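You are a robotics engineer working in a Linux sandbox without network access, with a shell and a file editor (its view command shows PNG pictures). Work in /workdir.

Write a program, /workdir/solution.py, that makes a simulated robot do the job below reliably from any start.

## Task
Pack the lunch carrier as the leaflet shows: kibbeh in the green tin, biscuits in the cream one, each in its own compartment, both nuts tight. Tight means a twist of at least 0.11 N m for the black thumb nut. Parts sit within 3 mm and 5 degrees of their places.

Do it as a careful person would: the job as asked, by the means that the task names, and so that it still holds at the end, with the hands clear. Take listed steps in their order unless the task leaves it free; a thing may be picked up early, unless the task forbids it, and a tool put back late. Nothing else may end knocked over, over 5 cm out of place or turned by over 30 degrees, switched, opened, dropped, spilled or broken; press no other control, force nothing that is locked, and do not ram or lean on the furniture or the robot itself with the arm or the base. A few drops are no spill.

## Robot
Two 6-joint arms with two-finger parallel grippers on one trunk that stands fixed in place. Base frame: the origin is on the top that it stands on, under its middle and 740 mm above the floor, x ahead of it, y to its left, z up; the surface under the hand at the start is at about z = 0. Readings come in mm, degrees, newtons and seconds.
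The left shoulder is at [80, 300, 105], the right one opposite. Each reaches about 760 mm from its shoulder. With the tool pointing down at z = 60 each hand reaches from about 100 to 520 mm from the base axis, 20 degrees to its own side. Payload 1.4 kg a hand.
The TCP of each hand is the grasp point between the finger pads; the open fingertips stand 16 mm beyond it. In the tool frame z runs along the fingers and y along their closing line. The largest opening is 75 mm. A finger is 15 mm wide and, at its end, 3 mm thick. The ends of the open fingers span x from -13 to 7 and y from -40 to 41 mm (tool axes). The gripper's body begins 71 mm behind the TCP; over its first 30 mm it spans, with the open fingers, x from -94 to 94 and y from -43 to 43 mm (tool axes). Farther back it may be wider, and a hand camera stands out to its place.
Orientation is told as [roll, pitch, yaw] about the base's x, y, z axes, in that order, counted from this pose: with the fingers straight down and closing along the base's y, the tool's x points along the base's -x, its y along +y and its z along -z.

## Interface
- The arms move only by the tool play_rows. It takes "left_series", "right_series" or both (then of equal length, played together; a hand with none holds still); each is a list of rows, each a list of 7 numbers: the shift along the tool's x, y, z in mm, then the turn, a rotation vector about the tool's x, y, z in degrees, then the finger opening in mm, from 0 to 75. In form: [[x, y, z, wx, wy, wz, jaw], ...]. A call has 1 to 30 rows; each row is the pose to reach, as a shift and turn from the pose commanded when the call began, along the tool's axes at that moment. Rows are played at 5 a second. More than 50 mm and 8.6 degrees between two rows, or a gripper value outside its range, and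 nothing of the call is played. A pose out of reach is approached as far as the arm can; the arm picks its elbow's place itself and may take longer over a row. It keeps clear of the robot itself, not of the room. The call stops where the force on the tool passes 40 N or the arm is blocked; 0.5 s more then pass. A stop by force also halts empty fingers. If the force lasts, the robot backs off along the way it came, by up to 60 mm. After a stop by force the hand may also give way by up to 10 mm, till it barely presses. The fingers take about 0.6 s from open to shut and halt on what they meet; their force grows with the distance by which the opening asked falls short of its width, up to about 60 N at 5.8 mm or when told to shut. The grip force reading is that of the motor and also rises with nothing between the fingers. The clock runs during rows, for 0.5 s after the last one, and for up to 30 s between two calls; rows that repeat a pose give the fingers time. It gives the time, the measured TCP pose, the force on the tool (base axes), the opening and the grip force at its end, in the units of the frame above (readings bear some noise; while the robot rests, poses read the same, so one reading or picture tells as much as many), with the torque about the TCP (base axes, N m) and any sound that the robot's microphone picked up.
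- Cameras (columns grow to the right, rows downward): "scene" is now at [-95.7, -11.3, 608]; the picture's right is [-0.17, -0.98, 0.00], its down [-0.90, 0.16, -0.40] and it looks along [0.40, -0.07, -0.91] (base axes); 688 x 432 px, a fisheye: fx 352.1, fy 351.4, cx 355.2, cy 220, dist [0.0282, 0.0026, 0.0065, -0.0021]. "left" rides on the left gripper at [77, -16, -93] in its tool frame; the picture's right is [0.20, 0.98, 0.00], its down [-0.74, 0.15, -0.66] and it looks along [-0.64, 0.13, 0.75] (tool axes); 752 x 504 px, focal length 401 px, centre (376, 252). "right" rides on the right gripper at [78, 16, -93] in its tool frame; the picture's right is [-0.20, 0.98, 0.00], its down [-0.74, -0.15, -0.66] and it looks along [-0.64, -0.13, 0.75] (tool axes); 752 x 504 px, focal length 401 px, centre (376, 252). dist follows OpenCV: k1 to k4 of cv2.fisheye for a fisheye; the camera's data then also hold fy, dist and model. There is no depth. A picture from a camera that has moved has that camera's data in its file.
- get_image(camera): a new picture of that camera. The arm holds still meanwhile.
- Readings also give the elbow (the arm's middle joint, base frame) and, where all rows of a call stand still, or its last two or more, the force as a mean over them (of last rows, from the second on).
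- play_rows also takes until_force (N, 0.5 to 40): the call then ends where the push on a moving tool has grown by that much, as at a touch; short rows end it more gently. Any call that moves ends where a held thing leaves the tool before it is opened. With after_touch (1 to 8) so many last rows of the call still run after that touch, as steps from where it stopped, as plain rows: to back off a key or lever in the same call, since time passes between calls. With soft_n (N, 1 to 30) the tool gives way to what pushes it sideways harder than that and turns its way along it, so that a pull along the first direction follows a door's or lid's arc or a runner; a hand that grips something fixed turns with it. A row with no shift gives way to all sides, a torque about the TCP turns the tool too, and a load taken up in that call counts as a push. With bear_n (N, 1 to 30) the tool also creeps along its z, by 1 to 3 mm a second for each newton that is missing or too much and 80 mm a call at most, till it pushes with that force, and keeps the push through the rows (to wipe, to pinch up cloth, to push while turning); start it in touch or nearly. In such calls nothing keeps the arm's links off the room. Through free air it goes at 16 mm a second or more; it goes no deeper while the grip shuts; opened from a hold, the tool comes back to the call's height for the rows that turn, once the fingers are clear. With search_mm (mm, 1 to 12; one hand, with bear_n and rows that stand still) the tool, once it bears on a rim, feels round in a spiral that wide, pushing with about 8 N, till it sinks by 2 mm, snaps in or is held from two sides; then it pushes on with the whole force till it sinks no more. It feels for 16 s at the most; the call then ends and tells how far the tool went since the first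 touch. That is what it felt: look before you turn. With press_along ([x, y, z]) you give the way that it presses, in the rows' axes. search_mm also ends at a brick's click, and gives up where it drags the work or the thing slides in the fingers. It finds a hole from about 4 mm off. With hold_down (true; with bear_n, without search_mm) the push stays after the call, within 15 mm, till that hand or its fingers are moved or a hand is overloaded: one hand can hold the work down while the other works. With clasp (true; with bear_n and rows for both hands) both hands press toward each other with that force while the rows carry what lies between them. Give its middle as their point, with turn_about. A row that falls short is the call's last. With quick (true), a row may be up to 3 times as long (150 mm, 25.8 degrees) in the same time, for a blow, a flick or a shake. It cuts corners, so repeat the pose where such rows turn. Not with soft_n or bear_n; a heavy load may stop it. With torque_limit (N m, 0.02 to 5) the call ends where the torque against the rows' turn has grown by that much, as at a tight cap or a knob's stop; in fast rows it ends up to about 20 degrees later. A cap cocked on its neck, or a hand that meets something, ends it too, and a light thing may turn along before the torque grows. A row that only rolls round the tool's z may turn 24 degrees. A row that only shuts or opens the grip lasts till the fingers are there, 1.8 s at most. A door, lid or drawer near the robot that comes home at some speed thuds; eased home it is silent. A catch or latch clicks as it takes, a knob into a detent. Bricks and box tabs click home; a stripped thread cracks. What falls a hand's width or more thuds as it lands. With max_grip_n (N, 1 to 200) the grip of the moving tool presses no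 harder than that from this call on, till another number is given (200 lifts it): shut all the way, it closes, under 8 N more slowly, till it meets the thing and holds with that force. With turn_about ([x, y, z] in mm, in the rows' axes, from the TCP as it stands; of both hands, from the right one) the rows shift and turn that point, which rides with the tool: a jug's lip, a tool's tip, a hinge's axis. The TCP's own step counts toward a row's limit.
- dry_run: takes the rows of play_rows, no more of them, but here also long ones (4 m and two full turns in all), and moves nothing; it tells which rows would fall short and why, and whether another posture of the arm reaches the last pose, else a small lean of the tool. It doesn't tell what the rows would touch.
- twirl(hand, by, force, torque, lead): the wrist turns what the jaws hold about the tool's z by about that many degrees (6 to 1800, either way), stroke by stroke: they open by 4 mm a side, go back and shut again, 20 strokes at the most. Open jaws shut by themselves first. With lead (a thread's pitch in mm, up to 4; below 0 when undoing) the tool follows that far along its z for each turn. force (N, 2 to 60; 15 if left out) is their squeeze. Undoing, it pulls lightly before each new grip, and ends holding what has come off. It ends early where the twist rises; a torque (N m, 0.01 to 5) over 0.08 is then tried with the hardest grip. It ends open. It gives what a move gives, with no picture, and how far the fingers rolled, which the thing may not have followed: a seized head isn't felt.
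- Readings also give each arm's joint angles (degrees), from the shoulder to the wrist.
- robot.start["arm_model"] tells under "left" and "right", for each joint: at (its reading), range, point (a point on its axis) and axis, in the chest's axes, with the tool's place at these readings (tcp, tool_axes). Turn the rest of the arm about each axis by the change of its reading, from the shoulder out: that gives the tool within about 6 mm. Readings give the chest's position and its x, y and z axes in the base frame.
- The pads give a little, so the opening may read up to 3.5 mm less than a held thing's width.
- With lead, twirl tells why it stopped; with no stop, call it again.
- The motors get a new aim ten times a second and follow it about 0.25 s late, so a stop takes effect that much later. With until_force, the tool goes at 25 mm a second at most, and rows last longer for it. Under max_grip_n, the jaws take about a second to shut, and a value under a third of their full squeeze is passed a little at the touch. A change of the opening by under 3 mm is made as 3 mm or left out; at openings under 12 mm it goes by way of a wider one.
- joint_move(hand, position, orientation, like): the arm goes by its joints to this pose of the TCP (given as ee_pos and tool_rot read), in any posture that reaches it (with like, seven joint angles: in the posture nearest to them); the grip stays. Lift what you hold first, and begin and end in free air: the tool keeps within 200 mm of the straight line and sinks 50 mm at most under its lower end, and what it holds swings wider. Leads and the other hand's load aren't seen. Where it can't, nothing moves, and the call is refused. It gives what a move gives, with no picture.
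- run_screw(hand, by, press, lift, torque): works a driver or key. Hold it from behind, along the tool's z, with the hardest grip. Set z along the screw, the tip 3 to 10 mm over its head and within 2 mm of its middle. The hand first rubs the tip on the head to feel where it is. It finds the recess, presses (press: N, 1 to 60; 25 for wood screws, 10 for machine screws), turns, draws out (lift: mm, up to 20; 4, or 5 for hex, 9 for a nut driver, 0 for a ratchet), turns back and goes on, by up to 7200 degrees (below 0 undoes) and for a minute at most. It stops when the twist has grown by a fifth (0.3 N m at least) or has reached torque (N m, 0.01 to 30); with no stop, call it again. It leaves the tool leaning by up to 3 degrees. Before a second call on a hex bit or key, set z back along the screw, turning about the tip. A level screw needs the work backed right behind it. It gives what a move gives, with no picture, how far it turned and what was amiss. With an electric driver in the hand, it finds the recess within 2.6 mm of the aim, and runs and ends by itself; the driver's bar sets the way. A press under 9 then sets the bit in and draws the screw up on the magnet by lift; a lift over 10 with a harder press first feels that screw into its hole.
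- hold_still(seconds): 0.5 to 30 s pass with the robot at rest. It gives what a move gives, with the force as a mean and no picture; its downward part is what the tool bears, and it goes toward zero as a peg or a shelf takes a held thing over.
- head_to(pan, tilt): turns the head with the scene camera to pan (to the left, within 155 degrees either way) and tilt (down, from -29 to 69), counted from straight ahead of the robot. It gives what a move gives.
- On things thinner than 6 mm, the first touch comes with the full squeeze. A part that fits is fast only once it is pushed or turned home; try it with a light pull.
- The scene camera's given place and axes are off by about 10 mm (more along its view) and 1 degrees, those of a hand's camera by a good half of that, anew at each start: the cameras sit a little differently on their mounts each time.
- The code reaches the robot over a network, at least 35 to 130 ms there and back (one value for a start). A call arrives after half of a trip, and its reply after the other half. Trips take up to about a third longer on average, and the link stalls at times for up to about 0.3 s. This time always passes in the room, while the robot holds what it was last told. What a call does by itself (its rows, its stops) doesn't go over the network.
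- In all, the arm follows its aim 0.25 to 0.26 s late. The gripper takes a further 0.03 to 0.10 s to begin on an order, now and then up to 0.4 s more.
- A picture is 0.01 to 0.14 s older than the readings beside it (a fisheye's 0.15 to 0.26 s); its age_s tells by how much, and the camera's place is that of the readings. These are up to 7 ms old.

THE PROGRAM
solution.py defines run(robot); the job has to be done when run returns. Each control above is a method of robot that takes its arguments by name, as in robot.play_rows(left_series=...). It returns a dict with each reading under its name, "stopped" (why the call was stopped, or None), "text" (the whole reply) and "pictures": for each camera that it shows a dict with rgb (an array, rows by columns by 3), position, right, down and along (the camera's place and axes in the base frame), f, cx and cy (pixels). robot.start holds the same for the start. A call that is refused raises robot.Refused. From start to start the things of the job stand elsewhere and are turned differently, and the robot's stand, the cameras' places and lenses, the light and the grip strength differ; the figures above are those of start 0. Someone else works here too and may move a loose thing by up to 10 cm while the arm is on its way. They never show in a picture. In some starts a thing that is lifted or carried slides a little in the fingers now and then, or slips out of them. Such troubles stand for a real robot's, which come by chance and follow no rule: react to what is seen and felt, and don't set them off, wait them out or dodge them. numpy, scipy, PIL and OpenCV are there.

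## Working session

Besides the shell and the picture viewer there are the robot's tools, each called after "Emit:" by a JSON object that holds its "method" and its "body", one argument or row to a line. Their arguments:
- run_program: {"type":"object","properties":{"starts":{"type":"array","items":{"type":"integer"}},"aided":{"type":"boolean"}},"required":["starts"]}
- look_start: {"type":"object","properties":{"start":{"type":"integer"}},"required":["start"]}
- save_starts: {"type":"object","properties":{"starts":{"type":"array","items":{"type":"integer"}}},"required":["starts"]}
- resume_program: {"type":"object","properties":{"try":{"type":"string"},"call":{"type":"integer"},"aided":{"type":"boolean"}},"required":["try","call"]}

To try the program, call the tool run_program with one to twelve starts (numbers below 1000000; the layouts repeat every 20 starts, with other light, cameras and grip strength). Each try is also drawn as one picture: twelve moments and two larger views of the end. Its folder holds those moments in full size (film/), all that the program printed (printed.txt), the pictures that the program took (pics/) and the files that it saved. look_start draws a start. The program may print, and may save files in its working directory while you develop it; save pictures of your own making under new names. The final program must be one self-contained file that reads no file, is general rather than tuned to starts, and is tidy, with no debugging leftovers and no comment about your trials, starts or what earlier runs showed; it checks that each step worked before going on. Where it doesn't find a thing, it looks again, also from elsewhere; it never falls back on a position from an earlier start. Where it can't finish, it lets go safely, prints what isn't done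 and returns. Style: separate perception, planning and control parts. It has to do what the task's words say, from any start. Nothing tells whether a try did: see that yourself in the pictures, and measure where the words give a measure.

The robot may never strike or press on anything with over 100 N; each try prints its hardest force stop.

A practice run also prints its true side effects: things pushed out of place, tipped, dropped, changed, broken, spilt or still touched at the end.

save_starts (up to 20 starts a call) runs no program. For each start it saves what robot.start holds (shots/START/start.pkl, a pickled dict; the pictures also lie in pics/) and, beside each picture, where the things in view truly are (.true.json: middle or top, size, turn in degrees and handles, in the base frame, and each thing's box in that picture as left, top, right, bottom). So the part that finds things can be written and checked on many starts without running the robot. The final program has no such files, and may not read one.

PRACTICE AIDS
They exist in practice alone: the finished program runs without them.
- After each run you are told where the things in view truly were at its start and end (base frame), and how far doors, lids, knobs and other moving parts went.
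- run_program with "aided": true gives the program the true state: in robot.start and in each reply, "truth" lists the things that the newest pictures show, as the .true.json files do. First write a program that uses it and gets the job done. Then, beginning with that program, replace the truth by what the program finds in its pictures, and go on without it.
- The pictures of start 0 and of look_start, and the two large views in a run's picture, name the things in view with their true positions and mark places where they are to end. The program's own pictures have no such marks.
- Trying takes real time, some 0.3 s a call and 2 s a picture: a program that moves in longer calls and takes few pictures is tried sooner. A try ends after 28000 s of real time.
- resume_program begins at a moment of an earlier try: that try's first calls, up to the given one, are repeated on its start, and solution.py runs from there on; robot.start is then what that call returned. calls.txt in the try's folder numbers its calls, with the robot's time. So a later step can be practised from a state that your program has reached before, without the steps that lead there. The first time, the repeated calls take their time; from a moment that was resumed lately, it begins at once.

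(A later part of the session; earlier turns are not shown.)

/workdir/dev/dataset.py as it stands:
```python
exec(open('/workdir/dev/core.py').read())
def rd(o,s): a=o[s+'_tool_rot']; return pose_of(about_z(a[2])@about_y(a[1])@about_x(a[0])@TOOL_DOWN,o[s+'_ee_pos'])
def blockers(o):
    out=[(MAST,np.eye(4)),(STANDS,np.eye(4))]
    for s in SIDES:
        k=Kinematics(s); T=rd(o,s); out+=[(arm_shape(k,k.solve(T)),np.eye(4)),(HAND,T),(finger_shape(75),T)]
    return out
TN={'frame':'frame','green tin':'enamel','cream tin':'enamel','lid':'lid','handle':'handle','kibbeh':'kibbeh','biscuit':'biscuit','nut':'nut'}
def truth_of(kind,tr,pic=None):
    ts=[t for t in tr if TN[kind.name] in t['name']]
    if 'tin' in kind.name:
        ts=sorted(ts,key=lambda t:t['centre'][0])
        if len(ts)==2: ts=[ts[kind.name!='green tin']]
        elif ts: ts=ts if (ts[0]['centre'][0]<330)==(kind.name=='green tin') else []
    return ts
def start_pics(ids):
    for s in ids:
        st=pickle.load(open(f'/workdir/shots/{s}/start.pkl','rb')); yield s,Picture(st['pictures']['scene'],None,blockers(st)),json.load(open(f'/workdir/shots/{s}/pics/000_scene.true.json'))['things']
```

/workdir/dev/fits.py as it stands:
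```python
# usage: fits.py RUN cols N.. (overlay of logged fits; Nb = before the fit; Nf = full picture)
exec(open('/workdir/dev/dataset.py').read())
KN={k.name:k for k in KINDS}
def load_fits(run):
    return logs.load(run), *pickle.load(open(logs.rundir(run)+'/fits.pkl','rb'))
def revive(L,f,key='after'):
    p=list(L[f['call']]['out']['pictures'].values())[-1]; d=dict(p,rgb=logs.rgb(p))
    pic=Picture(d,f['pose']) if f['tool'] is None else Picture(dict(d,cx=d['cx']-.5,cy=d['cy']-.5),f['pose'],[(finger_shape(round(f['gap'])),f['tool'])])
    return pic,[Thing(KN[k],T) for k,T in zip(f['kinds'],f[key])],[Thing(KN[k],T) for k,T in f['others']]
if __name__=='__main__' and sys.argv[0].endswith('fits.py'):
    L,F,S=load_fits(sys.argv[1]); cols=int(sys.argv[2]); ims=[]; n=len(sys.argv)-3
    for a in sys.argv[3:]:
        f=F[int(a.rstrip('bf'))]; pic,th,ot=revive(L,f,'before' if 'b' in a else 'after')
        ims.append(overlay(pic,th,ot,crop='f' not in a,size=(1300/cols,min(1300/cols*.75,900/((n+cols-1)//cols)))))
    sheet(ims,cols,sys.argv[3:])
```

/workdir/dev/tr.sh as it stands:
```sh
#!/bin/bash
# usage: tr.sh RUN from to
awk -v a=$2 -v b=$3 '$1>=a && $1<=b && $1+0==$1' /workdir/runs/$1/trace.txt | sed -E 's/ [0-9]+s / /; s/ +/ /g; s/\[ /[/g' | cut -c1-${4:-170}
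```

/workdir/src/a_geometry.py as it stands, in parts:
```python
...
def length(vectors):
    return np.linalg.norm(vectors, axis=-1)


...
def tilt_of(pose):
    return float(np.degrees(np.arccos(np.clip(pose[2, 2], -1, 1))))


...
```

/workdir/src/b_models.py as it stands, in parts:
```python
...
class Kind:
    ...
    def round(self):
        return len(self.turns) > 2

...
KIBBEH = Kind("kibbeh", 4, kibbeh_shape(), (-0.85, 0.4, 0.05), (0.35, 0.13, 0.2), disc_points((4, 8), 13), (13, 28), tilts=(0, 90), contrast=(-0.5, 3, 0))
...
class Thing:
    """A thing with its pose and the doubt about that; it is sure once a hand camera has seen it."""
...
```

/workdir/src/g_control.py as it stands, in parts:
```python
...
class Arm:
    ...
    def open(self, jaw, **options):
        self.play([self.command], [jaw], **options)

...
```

Emit:
{"method": "run_program", "body": {
  "starts": [0,2,5,8,13,14],
  "aided": true
}}

```text
start 0: the program ran to its end; ended at 737 s after 585 calls; force stops 0; side effects: maamoul is still touched; picture: runs/033_start0/film.png
truly, at the start (base frame, mm): lunch carrier frame middle [216.0, 31.0, 56.0], turned -1.0 degrees; enamel tin middle [256.0, 302.0, 28.0], turned 120.0 degrees; enamel tin middle [426.0, 300.0, 28.0], turned -90.0 degrees; kibbeh ball middle [154.0, -101.0, 13.0], turned -18.0 degrees; maamoul biscuit middle [237.0, -173.0, 21.0], turned -90.0 degrees; kibbeh ball middle [307.0, -108.0, 21.0], turned -90.0 degrees; maamoul biscuit middle [307.0, -173.0, 21.0], turned -90.0 degrees; kibbeh ball middle [400.0, 0.0, 13.0], turned 87.0 degrees; maamoul biscuit middle [401.0, -169.0, 21.0], turned -36.0 degrees; kibbeh ball middle [472.0, 25.0, 13.0], turned -31.0 degrees; maamoul biscuit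 middle [419.0, 132.0, 13.0], turned -26.0 degrees; carrier lid middle [425.0, -293.0, 22.0], turned -90.0 degrees; carrying handle middle [315.0, -283.0, 35.0], turned -90.0 degrees; black thumb nut middle [252.0, -255.0, 18.0], turned 6.0 degrees; black thumb nut middle [205.0, -327.0, 18.0], turned -176.0 degrees; tin board middle [350.0, 300.0, 4.0], turned -90.0 degrees
truly, at the end (base frame, mm): lunch carrier frame middle [216.0, 31.0, 56.0], turned -1.0 degrees; enamel tin middle [216.0, 31.0, 28.0], turned -2.0 degrees; enamel tin middle [215.0, 31.0, 68.0], turned 178.0 degrees; maamoul biscuit middle [188.0, 5.0, 115.0], turned -93.0 degrees; maamoul biscuit middle [307.0, -173.0, 21.0], turned -90.0 degrees; maamoul biscuit middle [401.0, -169.0, 21.0], turned -36.0 degrees; maamoul biscuit middle [242.0, 56.0, 65.0], turned -144.0 degrees; carrier lid middle [425.0, -293.0, 22.0], turned -90.0 degrees; carrying handle middle [315.0, -283.0, 35.0], turned -90.0 degrees; black thumb nut middle [252.0, -255.0, 18.0], turned 6.0 degrees; black thumb nut middle [205.0, -327.0, 18.0], turned -176.0 degrees; pastry board middle [345.0, -228.0, 4.0], turned -90.0 degrees; tin board middle [350.0, 300.0, 4.0], turned -90.0 degrees; yellow t-shirt middle [310.0, 567.0, 36.0], its own corners (two of the hem, then the upper outer ends) [[241.0, 573.0, 1.0], [304.0, 562.0, 1.0], [367.0, 506.0, 12.0], [251.0, 623.0, 4.0]], the middle of its top edge [396.0, 564.0, 2.0], 17% lying open; lunch carrier leaflet middle [615.0, 40.0, 133.0], turned -90.0 degrees
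~~~~^^
  File "solution.py", line 2078, in do
    self.pack()
    ~~~~~~~~~^^
  File "solution.py", line 2087, in pack
    self.recover(trouble)
    ~~~~~~~~~~~~^^^^^^^^^
  File "solution.py", line 2092, in recover
    raise Failure(str(trouble))
<run_path>.Failure: the biscuit has left the fingers

start 2: the program ran to its end; ended at 1453 s after 1404 calls; force stops 0; side effects: none; picture: runs/033_start2/film.png
truly, at the start (base frame, mm): lunch carrier frame middle [326.0, 207.0, 56.0], turned -47.0 degrees; enamel tin middle [292.0, 542.0, 28.0], turned 175.0 degrees; enamel tin middle [494.0, 513.0, 28.0], turned -180.0 degrees; kibbeh ball middle [124.0, 69.0, 13.0], turned -16.0 degrees; maamoul biscuit middle [237.0, -23.0, 21.0], turned -90.0 degrees; kibbeh ball middle [307.0, 42.0, 21.0], turned -90.0 degrees; maamoul biscuit middle [307.0, -23.0, 21.0], turned -90.0 degrees; kibbeh ball middle [377.0, 42.0, 21.0], turned -90.0 degrees; maamoul biscuit middle [377.0, -23.0, 21.0], turned -90.0 degrees; kibbeh ball middle [460.0, -13.0, 21.0], turned -162.0 degrees; maamoul biscuit middle [471.0, 160.0, 13.0], turned 73.0 degrees; carrier lid middle [465.0, -181.0, 22.0], turned 87.0 degrees; carrying handle middle [315.0, -133.0, 35.0], turned -90.0 degrees; black thumb nut middle [222.0, -116.0, 18.0], turned -22.0 degrees; black thumb nut middle [102.0, -26.0, 10.0], turned 108.0 degrees; napkin middle [335.0, -338.0, 17.0], its own corners [[328.0, -306.0, 1.0], [415.0, -334.0, 1.0], [340.0, -263.0, 27.0], [216.0, -285.0, 2.0]], 25% lying open
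truly, at the end (base frame, mm): lunch carrier frame middle [326.0, 207.0, 56.0], turned -47.0 degrees; enamel tin middle [326.0, 207.0, 28.0], turned 132.0 degrees; enamel tin middle [326.0, 207.0, 68.0], turned 133.0 degrees; carrier lid middle [326.0, 208.0, 96.0], turned 148.0 degrees; carrying handle middle [326.0, 208.0, 119.0], turned -48.0 degrees; black thumb nut middle [273.0, 265.0, 113.0], turned 34.0 degrees; black thumb nut middle [379.0, 150.0, 113.0], turned -179.0 degrees; napkin middle [335.0, -338.0, 17.0], its own corners [[328.0, -306.0, 1.0], [415.0, -334.0, 1.0], [340.0, -263.0, 27.0], [216.0, -285.0, 2.0]], 25% lying open; tin board middle [350.0, 450.0, 4.0], turned -90.0 degrees

start 5: the program ran to its end; ended at 1081 s after 958 calls; force stops 0; side effects: none; picture: runs/033_start5/film.png
truly, at the start (base frame, mm): lunch carrier frame middle [294.0, 97.0, 56.0], turned -101.0 degrees; enamel tin middle [267.0, 412.0, 28.0], turned -75.0 degrees; enamel tin middle [510.0, 401.0, 28.0], turned 14.0 degrees; kibbeh ball middle [160.0, -45.0, 13.0], turned -146.0 degrees; maamoul biscuit middle [237.0, -123.0, 21.0], turned -90.0 degrees; kibbeh ball middle [307.0, -58.0, 21.0], turned -90.0 degrees; maamoul biscuit middle [307.0, -123.0, 21.0], turned -90.0 degrees; kibbeh ball middle [365.0, -73.0, 21.0], turned -37.0 degrees; maamoul biscuit middle [411.0, 62.0, 13.0], turned 160.0 degrees; kibbeh ball middle [467.0, 143.0, 13.0], turned -38.0 degrees; maamoul biscuit middle [473.0, 73.0, 13.0], turned 113.0 degrees; carrier lid middle [483.0, -242.0, 22.0], turned -9.0 degrees; carrying handle middle [315.0, -233.0, 35.0], turned -90.0 degrees; black thumb nut middle [212.0, -177.0, 18.0], turned -42.0 degrees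; black thumb nut middle [198.0, -252.0, 18.0], turned 129.0 degrees; tin board middle [350.0, 350.0, 4.0], turned -90.0 degrees
truly, at the end (base frame, mm): lunch carrier frame middle [294.0, 97.0, 56.0], turned -101.0 degrees; enamel tin middle [295.0, 97.0, 28.0], turned -101.0 degrees; enamel tin middle [295.0, 97.0, 68.0], turned -100.0 degrees; carrier lid middle [295.0, 98.0, 96.0], turned 23.0 degrees; carrying handle middle [294.0, 96.0, 119.0], turned -100.0 degrees; black thumb nut middle [280.0, 20.0, 113.0], turned 6.0 degrees; black thumb nut middle [309.0, 173.0, 113.0], turned 178.0 degrees; napkin middle [335.0, -438.0, 17.0], its own corners [[328.0, -406.0, 1.0], [415.0, -434.0, 1.0], [340.0, -363.0, 27.0], [216.0, -385.0, 2.0]], 25% lying open; tin board middle [350.0, 350.0, 4.0], turned -90.0 degrees; yellow t-shirt middle [310.0, 617.0, 36.0], its own corners (two of the hem, then the upper outer ends) [[241.0, 623.0, 1.0], [304.0, 612.0, 1.0], [367.0, 556.0, 12.0], [251.0, 673.0, 4.0]], the middle of its top edge [396.0, 614.0, 2.0], 17% lying open

start 8: the program ran to its end; ended at 1130 s after 1061 calls; force stops 0; side effects: none; picture: runs/033_start8/film.png
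truly, at the start (base frame, mm): lunch carrier frame middle [302.0, 115.0, 56.0], turned -83.0 degrees; enamel tin middle [257.0, 351.0, 28.0], turned -86.0 degrees; enamel tin middle [409.0, 361.0, 28.0], turned -86.0 degrees; kibbeh ball middle [81.0, -55.0, 13.0], turned -23.0 degrees; maamoul biscuit middle [254.0, -116.0, 21.0], turned -114.0 degrees; kibbeh ball middle [307.0, -54.0, 21.0], turned -91.0 degrees; maamoul biscuit middle [306.0, -119.0, 21.0], turned -91.0 degrees; kibbeh ball middle [412.0, 182.0, 13.0], turned -110.0 degrees; maamoul biscuit middle [376.0, -119.0, 21.0], turned -91.0 degrees; kibbeh ball middle [462.0, 120.0, 13.0], turned 150.0 degrees; maamoul biscuit middle [459.0, -86.0, 21.0], turned -86.0 degrees; carrier lid middle [406.0, -217.0, 22.0], turned 176.0 degrees; carrying handle middle [313.0, -229.0, 35.0], turned -91.0 degrees; black thumb nut middle [249.0, -209.0, 18.0], turned -2.0 degrees; black thumb nut middle [153.0, -203.0, 10.0], turned -117.0 degrees; tin board middle [333.0, 356.0, 4.0], turned -86.0 degrees
truly, at the end (base frame, mm): lunch carrier frame middle [303.0, 115.0, 56.0], turned -83.0 degrees; enamel tin middle [303.0, 116.0, 28.0], turned -84.0 degrees; enamel tin middle [304.0, 115.0, 68.0], turned -83.0 degrees; carrier lid middle [304.0, 114.0, 97.0], turned 138.0 degrees; carrying handle middle [304.0, 115.0, 120.0], turned -83.0 degrees; black thumb nut middle [312.0, 37.0, 113.0], turned 4.0 degrees; black thumb nut middle [293.0, 192.0, 113.0], turned -79.0 degrees; napkin middle [335.0, -438.0, 17.0], its own corners [[328.0, -406.0, 1.0], [415.0, -434.0, 1.0], [340.0, -363.0, 27.0], [216.0, -385.0, 2.0]], 25% lying open; tin board middle [333.0, 356.0, 4.0], turned -86.0 degrees; yellow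 t-shirt middle [310.0, 617.0, 36.0], its own corners (two of the hem, then the upper outer ends) [[241.0, 623.0, 1.0], [304.0, 612.0, 1.0], [367.0, 556.0, 12.0], [251.0, 673.0, 4.0]], the middle of its top edge [396.0, 614.0, 2.0], 17% lying open

start 13: the program ran to its end; ended at 750 s after 618 calls; force stops 0; side effects: maamoul is still touched; picture: runs/033_start13/film.png
truly, at the start (base frame, mm): lunch carrier frame middle [311.0, -58.0, 56.0], turned -84.0 degrees; enamel tin middle [246.0, 229.0, 28.0], turned 85.0 degrees; enamel tin middle [416.0, 184.0, 28.0], turned -91.0 degrees; kibbeh ball middle [136.0, -163.0, 13.0], turned 63.0 degrees; maamoul biscuit middle [260.0, -364.0, 21.0], turned -48.0 degrees; kibbeh ball middle [307.0, -208.0, 21.0], turned -90.0 degrees; maamoul biscuit middle [307.0, -273.0, 21.0], turned -90.0 degrees; kibbeh ball middle [377.0, -208.0, 21.0], turned -90.0 degrees; maamoul biscuit middle [377.0, -273.0, 21.0], turned -90.0 degrees; kibbeh ball middle [428.0, -23.0, 13.0], turned 104.0 degrees; maamoul biscuit middle [449.0, -107.0, 13.0], turned -85.0 degrees; carrier lid middle [481.0, -385.0, 22.0], turned -150.0 degrees; carrying handle middle [315.0, -383.0, 35.0], turned -90.0 degrees; black thumb nut middle [209.0, -337.0, 18.0], turned -88.0 degrees; black thumb nut middle [122.0, -436.0, 10.0], turned 116.0 degrees; pastry board middle [345.0, -328.0, 4.0], turned -90.0 degrees
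truly, at the end (base frame, mm): lunch carrier frame middle [311.0, -58.0, 56.0], turned -84.0 degrees; enamel tin middle [312.0, -59.0, 28.0], turned -84.0 degrees; enamel tin middle [312.0, -59.0, 68.0], turned -84.0 degrees; maamoul biscuit middle [260.0, -364.0, 21.0], turned -48.0 degrees; maamoul biscuit middle [287.0, -37.0, 116.0], turned -127.0 degrees; maamoul biscuit middle [338.0, -85.0, 65.0], turned 30.0 degrees; maamoul biscuit middle [449.0, -107.0, 13.0], turned -85.0 degrees; carrier lid middle [481.0, -385.0, 22.0], turned -150.0 degrees; carrying handle middle [315.0, -383.0, 35.0], turned -90.0 degrees; black thumb nut middle [122.0, -436.0, 10.0], turned 116.0 degrees; tin board middle [340.0, 185.0, 4.0], turned -91.0 degrees; pastry board middle [345.0, -328.0, 4.0], turned -90.0 degrees; lunch carrier leaflet middle [620.0, -70.0, 133.0], turned -90.0 degrees; yellow t-shirt middle [310.0, 467.0, 36.0], its own corners (two of the hem, then the upper outer ends) [[241.0, 473.0, 1.0], [304.0, 462.0, 1.0], [367.0, 406.0, 12.0], [251.0, 523.0, 4.0]], the middle of its top edge [396.0, 464.0, 2.0], 17% lying open
~~~~^^
  File "solution.py", line 2078, in do
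    self.pack()
    ~~~~~~~~~^^
  File "solution.py", line 2087, in pack
    self.recover(trouble)
    ~~~~~~~~~~~~^^^^^^^^^
  File "solution.py", line 2092, in recover
    raise Failure(str(trouble))
<run_path>.Failure: the biscuit has left the fingers

start 14: the program ran to its end; ended at 944 s after 735 calls; force stops 0; side effects: maamoul is still touched; picture: runs/033_start14/film.png
truly, at the start (base frame, mm): lunch carrier frame middle [286.0, 66.0, 56.0], turned 5.0 degrees; enamel tin middle [250.0, 400.0, 28.0], turned -123.0 degrees; enamel tin middle [426.0, 350.0, 28.0], turned -90.0 degrees; kibbeh ball middle [211.0, -48.0, 21.0], turned -122.0 degrees; maamoul biscuit middle [237.0, -123.0, 21.0], turned -90.0 degrees; kibbeh ball middle [307.0, -58.0, 21.0], turned -90.0 degrees; maamoul biscuit middle [307.0, -123.0, 21.0], turned -90.0 degrees; kibbeh ball middle [377.0, -58.0, 21.0], turned -90.0 degrees; maamoul biscuit middle [377.0, -123.0, 21.0], turned -90.0 degrees; kibbeh ball middle [449.0, 165.0, 13.0], turned -132.0 degrees; maamoul biscuit middle [457.0, 53.0, 13.0], turned 69.0 degrees; carrier lid middle [479.0, -278.0, 22.0], turned -91.0 degrees; carrying handle middle [315.0, -233.0, 35.0], turned -90.0 degrees; black thumb nut middle [229.0, -229.0, 18.0], turned -10.0 degrees; black thumb nut middle [145.0, -132.0, 10.0], turned 102.0 degrees; tin board middle [350.0, 350.0, 4.0], turned -90.0 degrees
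truly, at the end (base frame, mm): lunch carrier frame middle [286.0, 66.0, 56.0], turned 5.0 degrees; enamel tin middle [286.0, 67.0, 28.0], turned -175.0 degrees; enamel tin middle [285.0, 66.0, 68.0], turned -175.0 degrees; maamoul biscuit middle [265.0, 42.0, 65.0], turned -101.0 degrees; maamoul biscuit middle [307.0, -123.0, 21.0], turned -90.0 degrees; maamoul biscuit middle [305.0, 91.0, 111.0], turned 7.0 degrees; maamoul biscuit middle [257.0, 87.0, 65.0], turned 152.0 degrees; carrier lid middle [479.0, -278.0, 22.0], turned -91.0 degrees; carrying handle middle [315.0, -233.0, 35.0], turned -90.0 degrees; black thumb nut middle [229.0, -229.0, 18.0], turned -10.0 degrees; black thumb nut middle [145.0, -132.0, 10.0], turned 102.0 degrees; tin board middle [350.0, 350.0, 4.0], turned -90.0 degrees; pastry board middle [345.0, -178.0, 4.0], turned -90.0 degrees; lunch carrier leaflet middle [615.0, 90.0, 133.0], turned -90.0 degrees; yellow t-shirt middle [310.0, 617.0, 36.0], its own corners (two of the hem, then the upper outer ends) [[241.0, 623.0, 1.0], [304.0, 612.0, 1.0], [367.0, 556.0, 12.0], [251.0, 673.0, 4.0]], the middle of its top edge [396.0, 614.0, 2.0], 17% lying open
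~~~~^^
  File "solution.py", line 2078, in do
    self.pack()
    ~~~~~~~~~^^
  File "solution.py", line 2087, in pack
    self.recover(trouble)
    ~~~~~~~~~~~~^^^^^^^^^
  File "solution.py", line 2092, in recover
    raise Failure(str(trouble))
<run_path>.Failure: the biscuit has left the fingers
```

```bash
cd /workdir; for s in 0 13 14 2 5 8; do echo == $s; grep -E "TROUBLE|!!|END|search" runs/033_start$s/trace.txt | cut -c1-150 | head -9; done; grep -n "follow_held" runs/033_start0/trace.txt | tail -32 | head -20 | cut -c1-120
```

```text
== 0
294 395s TROUBLE advance Trouble('the kibbeh has moved')
300 410s TROUBLE advance Trouble('the kibbeh is not where it was')
467 593s TROUBLE seat Trouble('the biscuit has slid in the fingers')
473 598s TROUBLE seat Trouble('the biscuit has slid in the fingers')
479 607s TROUBLE seat Trouble('the biscuit has left the fingers')
550 691s !! {'stopped': 'stopped in row 8 (right hand): the held thing left the tool; the commanded pose is now the measured one'}
550 691s TROUBLE seat Halt('stopped in row 8 (right hand): the held thing left the tool; the commanded pose is now the measured one')
585 737s TROUBLE seat Trouble('the biscuit has left the fingers')
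585 737s END real 1120s cpu 151s
== 13
204 293s !! {'left hand out of reach, approached as far as the arm can': "row 1 (row 1: the arm would meet the robot's body; short by 3.0 mm and 0.0 d
204 293s TROUBLE descend Halt("left hand out of reach, approached as far as the arm can: row 1 (row 1: the arm would meet the robot's body; short by 3
500 629s TROUBLE seat Trouble('the biscuit has slid in the fingers')
594 720s TROUBLE seat Trouble('the biscuit has slid in the fingers')
600 728s TROUBLE seat Trouble('the biscuit has slid in the fingers')
606 733s TROUBLE seat Trouble('the biscuit has slid in the fingers')
612 742s TROUBLE seat Trouble('the biscuit has slid in the fingers')
618 750s TROUBLE seat Trouble('the biscuit has left the fingers')
618 750s END real 1116s cpu 108s
== 14
137 216s TROUBLE advance Trouble('the kibbeh is not where it was')
441 591s TROUBLE seat Trouble('the biscuit has slid in the fingers')
532 688s TROUBLE seat Trouble('the biscuit has slid in the fingers')
538 696s TROUBLE seat Trouble('the biscuit has left the fingers')
655 842s TROUBLE seat Trouble('the biscuit has slid in the fingers')
672 856s TROUBLE seat Trouble('the biscuit has slid in the fingers')
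735 944s TROUBLE seat Trouble('the biscuit has left the fingers')
735 944s END real 1419s cpu 163s
== 2
584 657s TROUBLE seat Trouble('the biscuit has left the fingers')
864 934s TROUBLE seat Trouble('the handle has slid in the fingers')
959 1020s TROUBLE seat Trouble('the handle has slid in the fingers')
990 1051s TROUBLE seat Trouble('the handle does not sit as it should')
1146 1208s TROUBLE seat Trouble('the handle does not sit as it should')
1404 1453s END real 2338s cpu 212s
== 5
255 340s TROUBLE advance Trouble('the fingers met something above the kibbeh')
261 354s TROUBLE choose Trouble('neither arm can get hold of the kibbeh')
612 747s TROUBLE seat Trouble('the biscuit has slid in the fingers')
628 763s TROUBLE seat Trouble('the biscuit has slid in the fingers')
958 1081s END real 1673s cpu 190s
== 8
685 754s TROUBLE seat Trouble('the biscuit has left the fingers')
696 762s TROUBLE seat Trouble('the biscuit has slid in the fingers')
702 768s TROUBLE seat Trouble('the biscuit has slid in the fingers')
758 830s TROUBLE seat Trouble('the biscuit has slid in the fingers')
770 840s TROUBLE seat Trouble('the biscuit has left the fingers')
1061 1130s END real 1728s cpu 145s
350:486 618s  fit315 follow_held m0.62 biscuit err[4.1 0.9 1.4] t14.1/14
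353:492 623s  fit317 follow_held m0.63 biscuit err[ 2.8 -0.6 -0.2] t0.2/13
354:492 623s  fit318 follow_held m0.63 biscuit err[ 2.8 -0.6 -0.3] t0.2/13
355:492 623s  fit319 follow_held m0.61 biscuit err[ 2.5 -0.8 -0.5] t2.6/13
356:492 623s  fit320 follow_held m0.66 biscuit err[ 3.  -0.4 -0.1] t2.8/13
357:492 623s  fit321 follow_held m0.57 biscuit err[ 1.8 -1.2 -1. ] t11.7/13
358:492 623s  fit322 follow_held m0.58 biscuit err[ 3.6 -0.1  0.3] t9.0/13
359:492 623s  fit323 follow_held m0.57 biscuit err[ 1.7 -1.2 -1. ] t14.8/13
360:492 623s  fit324 follow_held m0.59 biscuit err[3.9 0.  0.3] t13.1/13
382:549 687s  fit338 follow_held m0.67 biscuit err[ 0.1 -0.  -0.4] t3.5/0
383:549 687s  fit339 follow_held m0.67 biscuit err[ 0.3  0.  -0.5] t3.3/0
384:549 687s  fit340 follow_held m0.70 biscuit err[-0.2 -0.1 -0.1] t6.1/0
385:549 687s  fit341 follow_held m0.60 biscuit err[ 0.4 -0.2 -0.9] t8.2/0
386:549 687s  fit342 follow_held m0.69 biscuit err[-0.4 -0.2  0.1] t8.9/0
387:549 687s  fit343 follow_held m0.78 biscuit err[ 0.1 -0.2 -1. ] t17.4/0
391:553 693s  fit344 follow_held m0.04 biscuit err[ -7.3  35.9 114. ] t14.5/0
392:553 693s  fit345 follow_held m0.07 biscuit err[ -8.1  36.  112.9] t14.7/0
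393:553 693s  fit346 follow_held m0.05 biscuit err[ -7.9  36.1 113.5] t10.4/0
394:553 693s  fit347 follow_held m0.04 biscuit err[ -4.7  35.6 117.2] t19.8/0
395:553 693s  fit348 follow_held m0.07 biscuit err[ -7.4  36.2 113.2] t7.6/0
```

```bash
cd /workdir; dev/tr.sh 033_start0 425 470 110 | awk '!/follow_held/ || !s[$1]++'; dev/tr.sh 033_start0 530 556 110 | awk '!/follow_held/ || !s[$1]++'; python dev/fits.py 033_start0 4 270 278 286 294 302 315 338 343
```

```text
433 descend left 0.1 err[0.6 0.7 0.1 0. -0. 0. ]
437 fit237 measure m0.78 frame err[3. -0.1 1.2] y-0.4 t0.6/0 cream tin err[4.1 0. 1.7] y-0.2 t0.7/0
437 accept [-0.2 0.1 0.5 0.1 0.1 -0.8]
437 accept True
438 advance biscuit
438 choose left lean12 cost3.5 at[411.9 128.7 18.8]
441 fit238 fit_either_way m0.75 biscuit err[-0.2 0.6 2.5] t0.8/0
441 fit239 fit_either_way m0.25 handle err[162.7 178.8 -4. ] y82.3 t1.4/0
441 fit240 fit_either_way m0.26 handle err[163.4 541.1 -8.5] y34.3 t1.0/0
441 fit241 fit_either_way m0.39 biscuit err[-11.9 90.6 1. ] t0.4/0
441 fit242 fit_either_way m0.26 biscuit err[64.7 89.9 5.7] t1.5/0
441 fit243 fit_either_way m0.08 biscuit err[73.5 -151.1 -3. ] t0.3/0
441 fit244 fit_either_way m0.17 biscuit err[102.3 -15.9 9.9] t0.8/0
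441 fit245 fit_either_way m0.14 biscuit err[51.2 53.3 9.9] t0.4/0
441 fit246 fit_either_way m0.27 biscuit err[123.3 103.4 -0.4] t0.3/0
441 fit247 fit_either_way m0.19 biscuit err[173.6 -184.8 -5.4] t0.1/0
441 fit248 fit_either_way m0.37 nut err[346.1 -128.9 -1.9] t0.8/0
441 choose left lean12 cost3.2 at[418.8 132.6 15.5]
444 fit249 follow m0.67 biscuit err[0.6 1.2 1.3] t0.6/0
455 descend left -1.0 err[-0.5 0.2 -1. 0.3 -0.2 -0.2]
461 grip jaw33.5 gap33.5 f1.9
464 fit250 follow_held m0.70 biscuit err[2.4 1.3 -0.1] t1.1/0
464 seat [-23. 23. 52.] heading-45
467 fit258 follow_held m0.62 biscuit err[4.1 -0.6 0.8] t0.3/2
467 fit266 measure m0.70 frame err[2.4 -0.5 1.2] y-1.2 t0.9/0 cream tin err[3.4 -0.4 1.2] y0.4 t1.2/0
467 TROUBLE seat Trouble('the biscuit has slid in the fingers')
470 fit267 follow_held m0.58 biscuit err[4.3 0.4 0.1] t15.3/1
470 advance biscuit
470 seat [-23. 23. 52.] heading-60
532 descend left 0.0 err[-1. -0.5 0. 0.1 -0.3 -0.2]
546 grip jaw31.5 gap32.1 f3.7
549 fit338 follow_held m0.67 biscuit err[0.1 -0. -0.4] t3.5/0
549 seat [-23. 23. 52.] heading-45
550 !! {'stopped': 'stopped in row 8 (right hand): the held thing left the tool; the commanded pose is now the
550 TROUBLE seat Halt('stopped in row 8 (right hand): the held thing left the tool; the commanded pose is now 
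553 fit344 follow_held m0.04 biscuit err[-7.3 35.9 114. ] t14.5/0
555 take_stock lid err[-1.6 -2.4 -2.8] t1.1/0; handle err[-1.6 -1.9 -2. ] y-0.3 t0.8/0; biscuit err[-0.3 -3.7 
555 advance biscuit
555 choose right lean12 cost3.8 at[244.6 -123.2 18.2]
```

View /tmp/a.png

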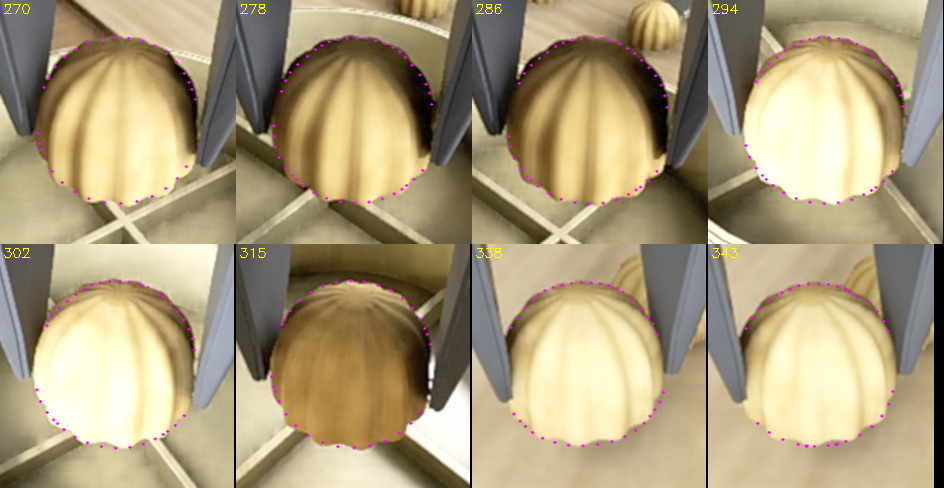

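```bash
cd /workdir; f() { dev/tr.sh $1 $2 $3 ${4:-130} | grep -v fit_either_way | awk '!/follow_held/ || !s[$1]++'; }; f 033_start2 835 1000; echo; f 033_start5 235 268; echo; f 033_start13 190 206
```

```text
836 fit497 follow_held m0.70 handle err[9.4 -3.3 -3.3] y-0.3 t0.5/1
836 fit498 measure m0.85 frame err[2.6 1. 0.4] y-0.1 t0.1/0 lid err[2.9 1.3 0.5] t0.3/0
845 descend left 2.8 err[1.5 0.2 2.8 -0.5 -0.4 0.4]
848 fit499 follow_held m0.69 handle err[7.1 -2.3 -1.9] y-0.4 t2.2/2
848 fit507 measure m0.88 frame err[2.3 0.9 0.4] y-0.3 t0.1/0 lid err[2.6 1. 0.5] t0.2/0
850 descend left 0.9 err[-0.2 0.1 0.9 0.5 0. -0.1]
852 fit508 follow_held m0.65 handle err[6.5 -1.3 -1.4] y0.2 t0.5/1
852 fit516 measure m0.86 frame err[2.5 1.6 0.5] y-0.3 t0.2/0 lid err[2.7 2. 0.6] t0.3/0
861 descend left 4.3 err[0.8 -1.5 4.3 -0.2 -0.4 -0.2]
864 fit517 follow_held m0.70 handle err[7.3 -3.3 -2.3] y-0.5 t2.6/2
864 fit518 measure m0.87 frame err[2.3 1. 0.3] y-0.4 t0.1/0 lid err[2.5 1. 0.4] t0.3/0
864 TROUBLE seat Trouble('the handle has slid in the fingers')
866 fit519 follow_held m0.71 handle err[7.3 -3.3 -2.3] y-0.5 t2.6/2
866 advance handle
866 seat [0. 0. 92.] heading-1
869 fit520 follow_held m0.68 handle err[7.4 -1.9 -1.9] y-0.5 t0.2/1
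869 fit528 measure m0.85 frame err[2.5 1.9 0.5] y-0.1 t0.1/0 lid err[2.6 2. 0.6] t0.2/0
872 descend left 0.2 err[0.1 -0.6 0.2 -0.1 0. -0.1]
874 fit529 follow_held m0.68 handle err[8.1 -3.1 -2.6] y-0.3 t0.4/1
874 fit537 measure m0.86 frame err[2.4 1.5 0.5] y0.1 t0.1/0 lid err[2.4 1.3 0.7] t0.2/0
882 descend left 3.3 err[1.1 -0.3 3.3 -0.4 -0.4 -0.1]
885 fit538 follow_held m0.67 handle err[7.3 -2.7 -2.1] y-0.4 t2.2/1
885 fit546 measure m0.86 frame err[2.3 1.3 0.5] y0.1 t0.1/0 lid err[2.3 1.2 0.6] t0.3/0
887 descend left 0.7 err[0.4 -0.4 0.7 0.1 0.2 -0.1]
889 fit547 follow_held m0.66 handle err[7.5 -1.8 -1.9] y0.0 t0.2/1
889 fit555 measure m0.87 frame err[2.3 1.7 0.5] y0.1 t0.1/0 lid err[2.5 1.8 0.6] t0.3/0
898 descend left 3.7 err[0.4 0.1 3.7 -0.2 -0.1 0.2]
901 fit556 follow_held m0.67 handle err[7.7 -3.2 -2.1] y-0.1 t1.0/1
901 fit564 measure m0.88 frame err[2.2 1.2 0.5] y-0.0 t0.1/0 lid err[2.5 1.1 0.6] t0.4/0
903 descend left -0.1 err[-0.4 1.4 -0.1 0.1 0.2 -0. ]
905 fit565 follow_held m0.65 handle err[8.2 -1.5 -1.9] y-0.1 t0.4/1
905 fit573 measure m0.86 frame err[2.5 2. 0.4] y-0.0 t0.3/0 lid err[2.8 2.4 0.5] t0.4/0
913 descend left 3.9 err[0.5 -0.9 3.9 -0.2 -0.4 -0.1]
916 fit574 follow_held m0.67 handle err[7.9 -2. -1.9] y0.0 t1.9/1
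916 fit582 measure m0.90 frame err[2.5 1.8 0.4] y-0.1 t0.2/0 lid err[2.9 2.1 0.6] t0.4/0
920 descend left 0.2 err[-0.8 0.2 0.2 0. 0.1 -0. ]
922 fit583 follow_held m0.65 handle err[6.9 -1.7 -2. ] y0.0 t0.8/1
922 fit591 measure m0.85 frame err[2.4 1.7 0.3] y-0.2 t0.2/0 lid err[2.6 1.8 0.4] t0.4/0
931 descend left 4.5 err[1.7 -1.2 4.5 -0.3 -0.9 -0.1]
934 fit592 follow_held m0.65 handle err[6.8 -1.4 -2.1] y-0.2 t2.8/2
934 fit600 measure m0.88 frame err[2.4 1.7 0.3] y-0.3 t0.2/0 lid err[2.9 1.9 0.5] t0.4/0
936 descend left -0.2 err[-0.4 1.1 -0.2 0.3 0.3 0.1]
938 fit601 follow_held m0.67 handle err[6.4 -1.2 -0.4] y-0.0 t1.0/1
938 fit609 measure m0.84 frame err[2.4 1.6 0.4] y-0.4 t0.3/0 lid err[2.9 1.9 0.5] t0.5/0
941 descend left 0.9 err[-0.3 0.1 0.9 -0.2 0.1 0. ]
943 fit610 follow_held m0.65 handle err[6.7 -1.2 -0.9] y-0.4 t0.6/2
943 fit618 measure m0.81 frame err[2.3 1.8 0.2] y-0.5 t0.3/0 lid err[2.7 2.1 0.4] t0.5/0
951 descend left 5.2 err[0.6 -1. 5.2 -0.2 -0.3 -0.2]
954 fit619 follow_held m0.61 handle err[3.9 0.6 -0.9] y-0.5 t0.5/1
954 fit627 measure m0.84 frame err[2.1 1.2 0.3] y-0.7 t0.3/0 lid err[2.5 1.3 0.5] t0.5/0
957 descend left -0.6 err[0. 0.5 -0.6 -0.1 -0. 0.2]
959 fit628 follow_held m0.61 handle err[4.1 1.1 -1.1] y-0.4 t0.2/1
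959 fit636 measure m0.82 frame err[2.4 1.9 0.3] y-0.6 t0.4/0 lid err[2.7 2.3 0.5] t0.5/0
959 TROUBLE seat Trouble('the handle has slid in the fingers')
961 fit637 follow_held m0.59 handle err[2.2 2.7 0.5] y-0.2 t0.3/1
961 advance handle
961 seat [0. 0. 92.] heading-2
964 fit645 follow_held m0.58 handle err[2. 2.4 0.4] y-0.3 t0.4/0
964 fit653 measure m0.83 frame err[2.6 1.2 0.7] y0.1 t0.3/0 lid err[2.6 1.4 0.7] t0.4/0
967 descend left -0.3 err[-0.2 0.2 -0.3 -0. 0.1 0.2]
969 fit654 follow_held m0.57 handle err[1.9 1.9 0.8] y0.2 t0.1/0
969 fit662 measure m0.82 frame err[2.1 1.2 0.4] y0.0 t0.3/0 lid err[2.3 1.4 0.5] t0.5/0
978 descend left 0.0 err[0.2 -0.4 0. 0. -0.1 -0.2]
980 fit663 follow_held m0.61 handle err[1.7 2.1 0.1] y-0.3 t0.6/0
980 fit671 measure m0.83 frame err[2.4 0.6 0.3] y-0.0 t0.6/0 lid err[3.4 0.8 0.3] t0.8/0
986 descend left 0.7 err[-0.2 -0.2 0.7 0.1 0.1 -0.1]
990 fit672 measure m0.76 frame err[2.5 1.5 0.4] y-0.2 t0.6/0 handle err[7.2 -1.4 -3.4] y-0.8 t0.6/0
990 accept [6.6 0.9 -3.8 0. 0.2 -0.7]
990 accept False
990 TROUBLE seat Trouble('the handle does not sit as it should')
992 take_stock nut err[-0.9 0.2 2.8] t0.4/0; nut err[11.8 -22.4 -9.9] t0.1/0; handle err[7.2 -1.4 -3.4] y-0.8 t0.6/0; frame err[1.
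992 advance handle
992 choose left lean44 cost10.9 at[334.2 204.6 115.6]
995 choose left lean44 cost10.2 at[333.3 203.5 116.6]
998 fit679 follow m0.73 handle err[6.7 -2.5 -2. ] y-1.0 t0.8/0

235 fit128 measure m0.76 frame err[4.8 -0.2 1.4] y0.8 t0.2/0 kibbeh err[3.3 -0.4 2.2] t0.7/0
235 accept [-2.1 1.4 0.7 0.3 0.6 0. ]
235 accept True
236 advance kibbeh
236 choose left lean25 cost4.5 at[398.1 -91.6 8.7]
239 choose right lean0 cost1.9 at[380.2 -72.7 14.2]
239 advance kibbeh
239 choose left lean25 cost4.4 at[331.8 -73.9 9.8]
242 choose left lean24 cost4.1 at[330.5 -61.1 8.6]
245 fit160 follow m0.44 kibbeh err[21.9 -5.8 -11.7] t0.6/0
255 descend left 5.0 err[-0.1 0.1 5. -0.1 -0.1 0. ]
255 TROUBLE advance Trouble('the fingers met something above the kibbeh')
258 take_stock cream tin err[1.5 2.5 -0.5] y0.6 t7.5/7; lid err[0.2 -2.5 -2.7] t0.6/0; handle err[0. -2.1 -2.4] y0.1 t0.5/0; biscu
258 advance kibbeh
258 choose right lean24 cost4.7 at[328.9 -63.8 9.3]
261 TROUBLE choose Trouble('neither arm can get hold of the kibbeh')
263 take_stock cream tin err[1.5 2.5 -0.5] y0.6 t7.5/7; lid err[0.2 -2.5 -2.7] t0.6/0; handle err[0. -2.1 -2.4] y0.1 t0.5/0; biscu
263 advance kibbeh
263 choose right lean24 cost4.5 at[310.8 -60.2 16.1]
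266 choose right lean24 cost4.2 at[310.6 -57.5 18.9]

193 choose left lean12 cost3.5 at[138.1 -166.9 15.5]
196 fit124 follow m0.92 kibbeh err[2.9 -3.6 2. ] t1.2/0
204 !! {'left hand out of reach, approached as far as the arm can': "row 1 (row 1: the arm would meet the robot's body; short by 3
204 TROUBLE descend Halt("left hand out of reach, approached as far as the arm can: row 1 (row 1: the arm would meet the robot's b
```

```bash
cd /workdir; grep -E "^(239|242|245|255) " runs/033_start5/trace.txt | grep kibbeh | cut -c1-110 | head -14; python dev/fits.py 033_start2 2 497f 672f; cp /tmp/a.png /tmp/b.png;  python dev/fits.py 033_start5 3 $(grep -E "^(239|242) .*kibbeh err" runs/033_start5/trace.txt | awk '!s[$1]++{print substr($3,4)"f"}') 160f
```

```text
239 307s  fit129 fit_either_way m0.20 kibbeh err[ 30.3 -24.8 -10.9] t1.1/0
239 307s  fit130 fit_either_way m0.52 kibbeh err[15.2  0.3 -6.8] t90.2/0
239 307s advance kibbeh
242 325s  fit142 fit_either_way m0.48 kibbeh err[ 23.5  -3.1 -12.4] t3.8/0
242 325s  fit143 fit_either_way m0.52 kibbeh err[23.3 -0.4 -8.5] t89.4/0
242 325s  fit145 fit_either_way m0.61 kibbeh err[13.2 -1.1 -2.9] t89.8/0
245 332s  fit160 follow m0.44 kibbeh err[ 21.9  -5.8 -11.7] t0.6/0
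255 340s TROUBLE advance Trouble('the fingers met something above the kibbeh')
```

View /tmp/b.png

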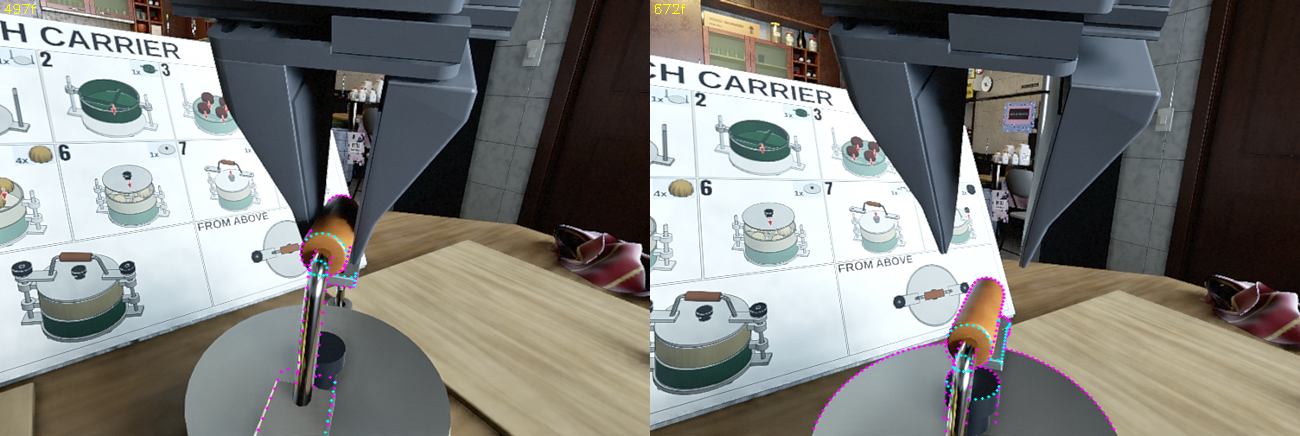

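View /tmp/a.png

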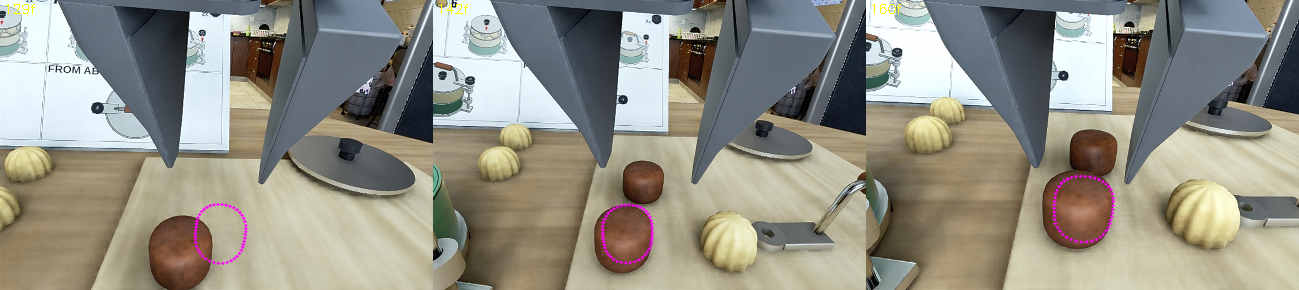

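```bash
cd /workdir; grep -E "take_stock" runs/033_start5/trace.txt | head -2 | sed -E 's/ +/ /g; s/ [yt][-0-9.]+(\/[0-9]+)?//g' | cut -c1-700; grep -E "observe" runs/033_start5/trace.txt | cut -c1-100 | tail -3; for s in 2 5 8; do grep -E "handle err" runs/033_start$s/trace.txt | grep -v take_stock | awk '{m=substr($5,2)+0} m>0.55 && !s[$1]++' | head -12 | sed -E 's/ +/ /g' | cut -c1-130; echo; done; cat dev/bias.py
```

```text
5 9s take_stock green tin err[15.3 11.1 -1.9]; cream tin err[27.8 14.4 -6.8]; lid err[12.8 -1.3 -1.6]; handle err[13.5 -2. -5.9]; kibbeh err[14.5 1.6 -5.2]; kibbeh err[13.4 4.1 3.6]; kibbeh err[7.6 3.1 3.3]; kibbeh err[16.4 0.8 -5.7]; biscuit err[9. 2.5 5.4]; biscuit err[13.6 -0.3 -4.2]; biscuit err[10.7 -1. -4. ]; biscuit err[11.3 2. 4.4]; nut err[10.6 -0. -5.8]; nut err[ 9.6 -1.6 -6.1]; frame err[9.2 3.2 0. ]
56 123s take_stock green tin err[ 0.5 1.2 -0.7]; cream tin err[ 1.5 2.5 -0.5]; lid err[ 0.2 -2.5 -2.7]; handle err[ 0. -2.1 -2.4]; kibbeh err[-1.8 -1.1 3.3]; kibbeh err[-0.7 -1.9 3.4]; kibbeh err[ 3.8 -2.2 -5. ]; kibbeh err[ 4.7 -2.4 -5.7]; biscuit err[-4.8 -1.8 6. ]; biscuit err[ 3.1 -3.8 -3.5]; biscuit err[ 1.9 -5. -4.3]; biscuit err[-5.2 -3.1 5.2]; nut err[ 2.2 -3.4 -5.5]; nut err[ 2.1 -4.7 -5.7]; frame err[ 4.6 -0.8 0. ]
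54 103s observe right 1 [ 0.   0.2 -0.1 -1.6  1.1  0.5 -6.4  1.5 -1.4]
54 103s observe right 1 [ 0.   0.2 -0.1 -1.6  1.1  0.5 -6.5  1.4 -1.2]
54 103s observe right 1 [ 0.1  0.3 -0.1 -1.7  1.2  0.7 -7.   1.1 -0.7]
418 491s fit208 fit_either_way m0.71 handle err[ 13.2 -20.4 -10.2] y-2.7 t0.8/0
765 845s fit427 fit_either_way m0.76 handle err[ 0.8 -3.8 -0.1] y-0.3 t0.9/0
768 847s fit432 follow m0.71 handle err[ 0.6 -4.7 -0.2] y-0.3 t0.8/0
782 859s fit433 follow_held m0.69 handle err[ 1.4 -4.6 1. ] y-0.9 t0.4/1
785 865s fit441 follow_held m0.66 handle err[ 7.6 -1.6 -2.5] y0.6 t0.6/1
790 869s fit450 follow_held m0.71 handle err[ 8.2 -1.6 -2.9] y-0.2 t0.5/2
801 878s fit452 follow_held m0.69 handle err[ 7.6 -2.1 -2.7] y-0.3 t2.1/1
805 882s fit461 follow_held m0.68 handle err[ 7.7 -1.8 -2.6] y0.0 t0.5/1
817 892s fit470 follow_held m0.67 handle err[ 8. -3.3 -3.5] y0.1 t2.4/1
821 896s fit479 follow_held m0.66 handle err[ 8. -3.1 -3.1] y-0.2 t0.3/1
832 906s fit488 follow_held m0.70 handle err[ 8.9 -3.6 -3.6] y-0.4 t2.0/1
836 910s fit497 follow_held m0.70 handle err[ 9.4 -3.3 -3.3] y-0.3 t0.5/1

242 325s fit150 fit_either_way m0.56 handle err[ 30.5 -23.3 -12.2] y9.9 t2.6/0
514 653s fit290 fit_either_way m0.80 handle err[ 4.9 -0.4 5.1] y0.2 t0.7/0
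780 908s fit502 fit_either_way m0.65 handle err[ 1.2 1.5 -2.6] y0.6 t0.8/0
783 911s fit505 follow m0.64 handle err[ 2.2 4.3 -4.9] y0.8 t0.6/0
797 922s fit507 follow_held m0.58 handle err[ 1.5 -0.7 -2.4] y0.6 t1.0/1
800 929s fit514 follow_held m0.59 handle err[ 6.6 2.5 -0.1] y0.5 t1.0/1
804 933s fit523 follow_held m0.62 handle err[6.5 1. 0.8] y0.6 t0.1/0
811 940s fit532 follow_held m0.60 handle err[5. 1.8 0.6] y0.7 t0.4/1
817 946s fit541 follow_held m0.63 handle err[4.9 2.3 0.9] y0.4 t0.2/1
827 955s fit550 follow_held m0.63 handle err[5. 1.7 0.9] y0.9 t0.4/1
837 965s fit559 measure m0.73 frame err[4.4 0.3 1.8] y0.7 t0.3/0 handle err[ 4.8 2.1 -0.3] y1.1 t0.9/0
858 987s fit568 measure m0.72 frame err[ 3.8 -0.4 0.4] y0.4 t0.7/0 handle err[ 3.9 -0.1 -0.3] y0.6 t0.9/0

425 496s fit215 fit_either_way m0.62 handle err[ 5. -1.2 3.4] y-0.0 t1.8/0
844 920s fit523 fit_either_way m0.69 handle err[ 6.2 -3.6 3.8] y0.2 t1.1/0
847 923s fit529 follow m0.68 handle err[ 4.9 -3.9 5. ] y-0.0 t0.8/0
861 934s fit530 follow_held m0.58 handle err[ 5.9 -3.4 5.5] y0.3 t1.2/2
864 941s fit538 follow_held m0.63 handle err[ 4.7 1.1 -0.7] y0.0 t0.0/1
868 945s fit547 follow_held m0.64 handle err[ 5.2 0.6 -0.8] y0.1 t0.9/1
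879 955s fit556 follow_held m0.61 handle err[ 3.5 0.5 -0.4] y-0.2 t1.4/3
883 959s fit565 follow_held m0.65 handle err[ 4.2 2.5 -0.6] y0.2 t0.2/1
889 965s fit574 follow_held m0.66 handle err[ 4.2 3. -0.8] y0.2 t1.1/1
900 975s fit583 follow_held m0.65 handle err[4.3 2.5 0. ] y-0.0 t1.9/2
909 984s fit592 measure m0.75 frame err[5.5 0.6 1.5] y-0.8 t1.1/0 handle err[ 4.5 -1.2 -1.4] y0.2 t0.7/1
931 1012s fit610 measure m0.72 frame err[3.1 0.1 1.1] y-0.3 t0.6/0 handle err[ 2.5 -0.3 -0. ] y0.6 t1.7/1

exec(open('/workdir/dev/fits.py').read())
def truths(L,call):
    t=L[call]['out'].get('truth') or []; return t['things'] if isinstance(t,dict) else t
def samples(runs,kinds=None):
    for run in runs:
        L,F,S=load_fits(run); done=set()
        for i,f in enumerate(F):
            if f['tool'] is None or f['who'] in('follow_held','measure') or f['match'][0]<.5: continue
            k=KN[f['kinds'][0]]
            if kinds and k.name not in kinds: continue
            t=Thing(k,f['after'][0]); c=[x for x in truths(L,f['call']) if TN[k.name] in x['name'] and length(x['centre']-t.middle)<14 and x['tilt']==0]
            if not c or tilt_of(t.pose)>20 or (f['call'],str(c[0]['centre'])) in done: continue
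            done.add((f['call'],str(c[0]['centre']))); yield run,i,L,f,k,c[0]
RUNS=[os.path.basename(d) for d in sorted(glob.glob('/workdir/runs/03[01]*'))]
if __name__=='__main__' and sys.argv[0].endswith('bias.py'):
    res={}
    for run,i,L,f,k,x in samples(RUNS,sys.argv[1:]):
        if f['who']=='observe': continue
        pic,th,ot=revive(L,f); t=th[0]; t.pose=upright(np.array(x['centre'])-[0,0,k.shape.middle[2]],yaw_of(t.pose))
        r=fit(pic,[t],doubt_of([6,6,6,.7,.7,2]),others=ot); d=np.array(x['centre'])-pic.eye; e=t.middle-x['centre']
        res.setdefault(k.name,[]).append([100*(length(t.middle-pic.eye)/length(d)-1),length(d),r.overall,*e,*(e@f['tool'][:3,:3])])
    for k,v in res.items():
        v=np.array(v); print(k,len(v),'\n med',np.median(v,0),'\n mad',1.5*np.median(np.abs(v-np.median(v,0)),0),'\n min',v.min(0),'\n max',v.max(0))
```

```bash
cd /workdir; python - <<'E'
exec(open('/workdir/dev/bias.py').read())
TN={'kibbeh':'kibbeh'}
L,F,S=load_fits('033_start5')
for i,f in enumerate(F):
    if f['call']<240 and f['tool'] is not None and f['kinds'][0]=='kibbeh' and f['who']=='fit_either_way' and f['match'][0]>.4:
        t=Thing(KIBBEH,f['after'][0]); b=Thing(KIBBEH,f['before'][0]); print(i,f['call'],f['match'],b.middle,t.middle,round(tilt_of(t.pose)),length(t.middle-f['pose'][:3,3]).round())
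E
python dev/fits.py 033_start5 2 290 502 559 568;
```

```text
86 138 [0.96] [159.26 -46.87  16.41] [163.68 -47.19  16.61] 0 174.0
87 138 [0.69] [159.26 -46.87  20.31] [161.98 -45.25  19.69] 92 171.0
94 138 [0.75] [338. -78.  17.] [331.78 -73.94   9.85] 1 285.0
95 138 [0.81] [404. -93.  17.] [398.15 -91.59   8.68] 1 344.0
110 188 [0.98] [465.23 141.9   16.33] [470.4  145.35  14.25] 0 181.0
111 188 [0.72] [465.23 141.9   20.23] [470.76 145.58  14.06] 91 181.0
130 239 [0.52] [398.15 -91.59  12.39] [380.21 -72.7   14.19] 90 153.0
```

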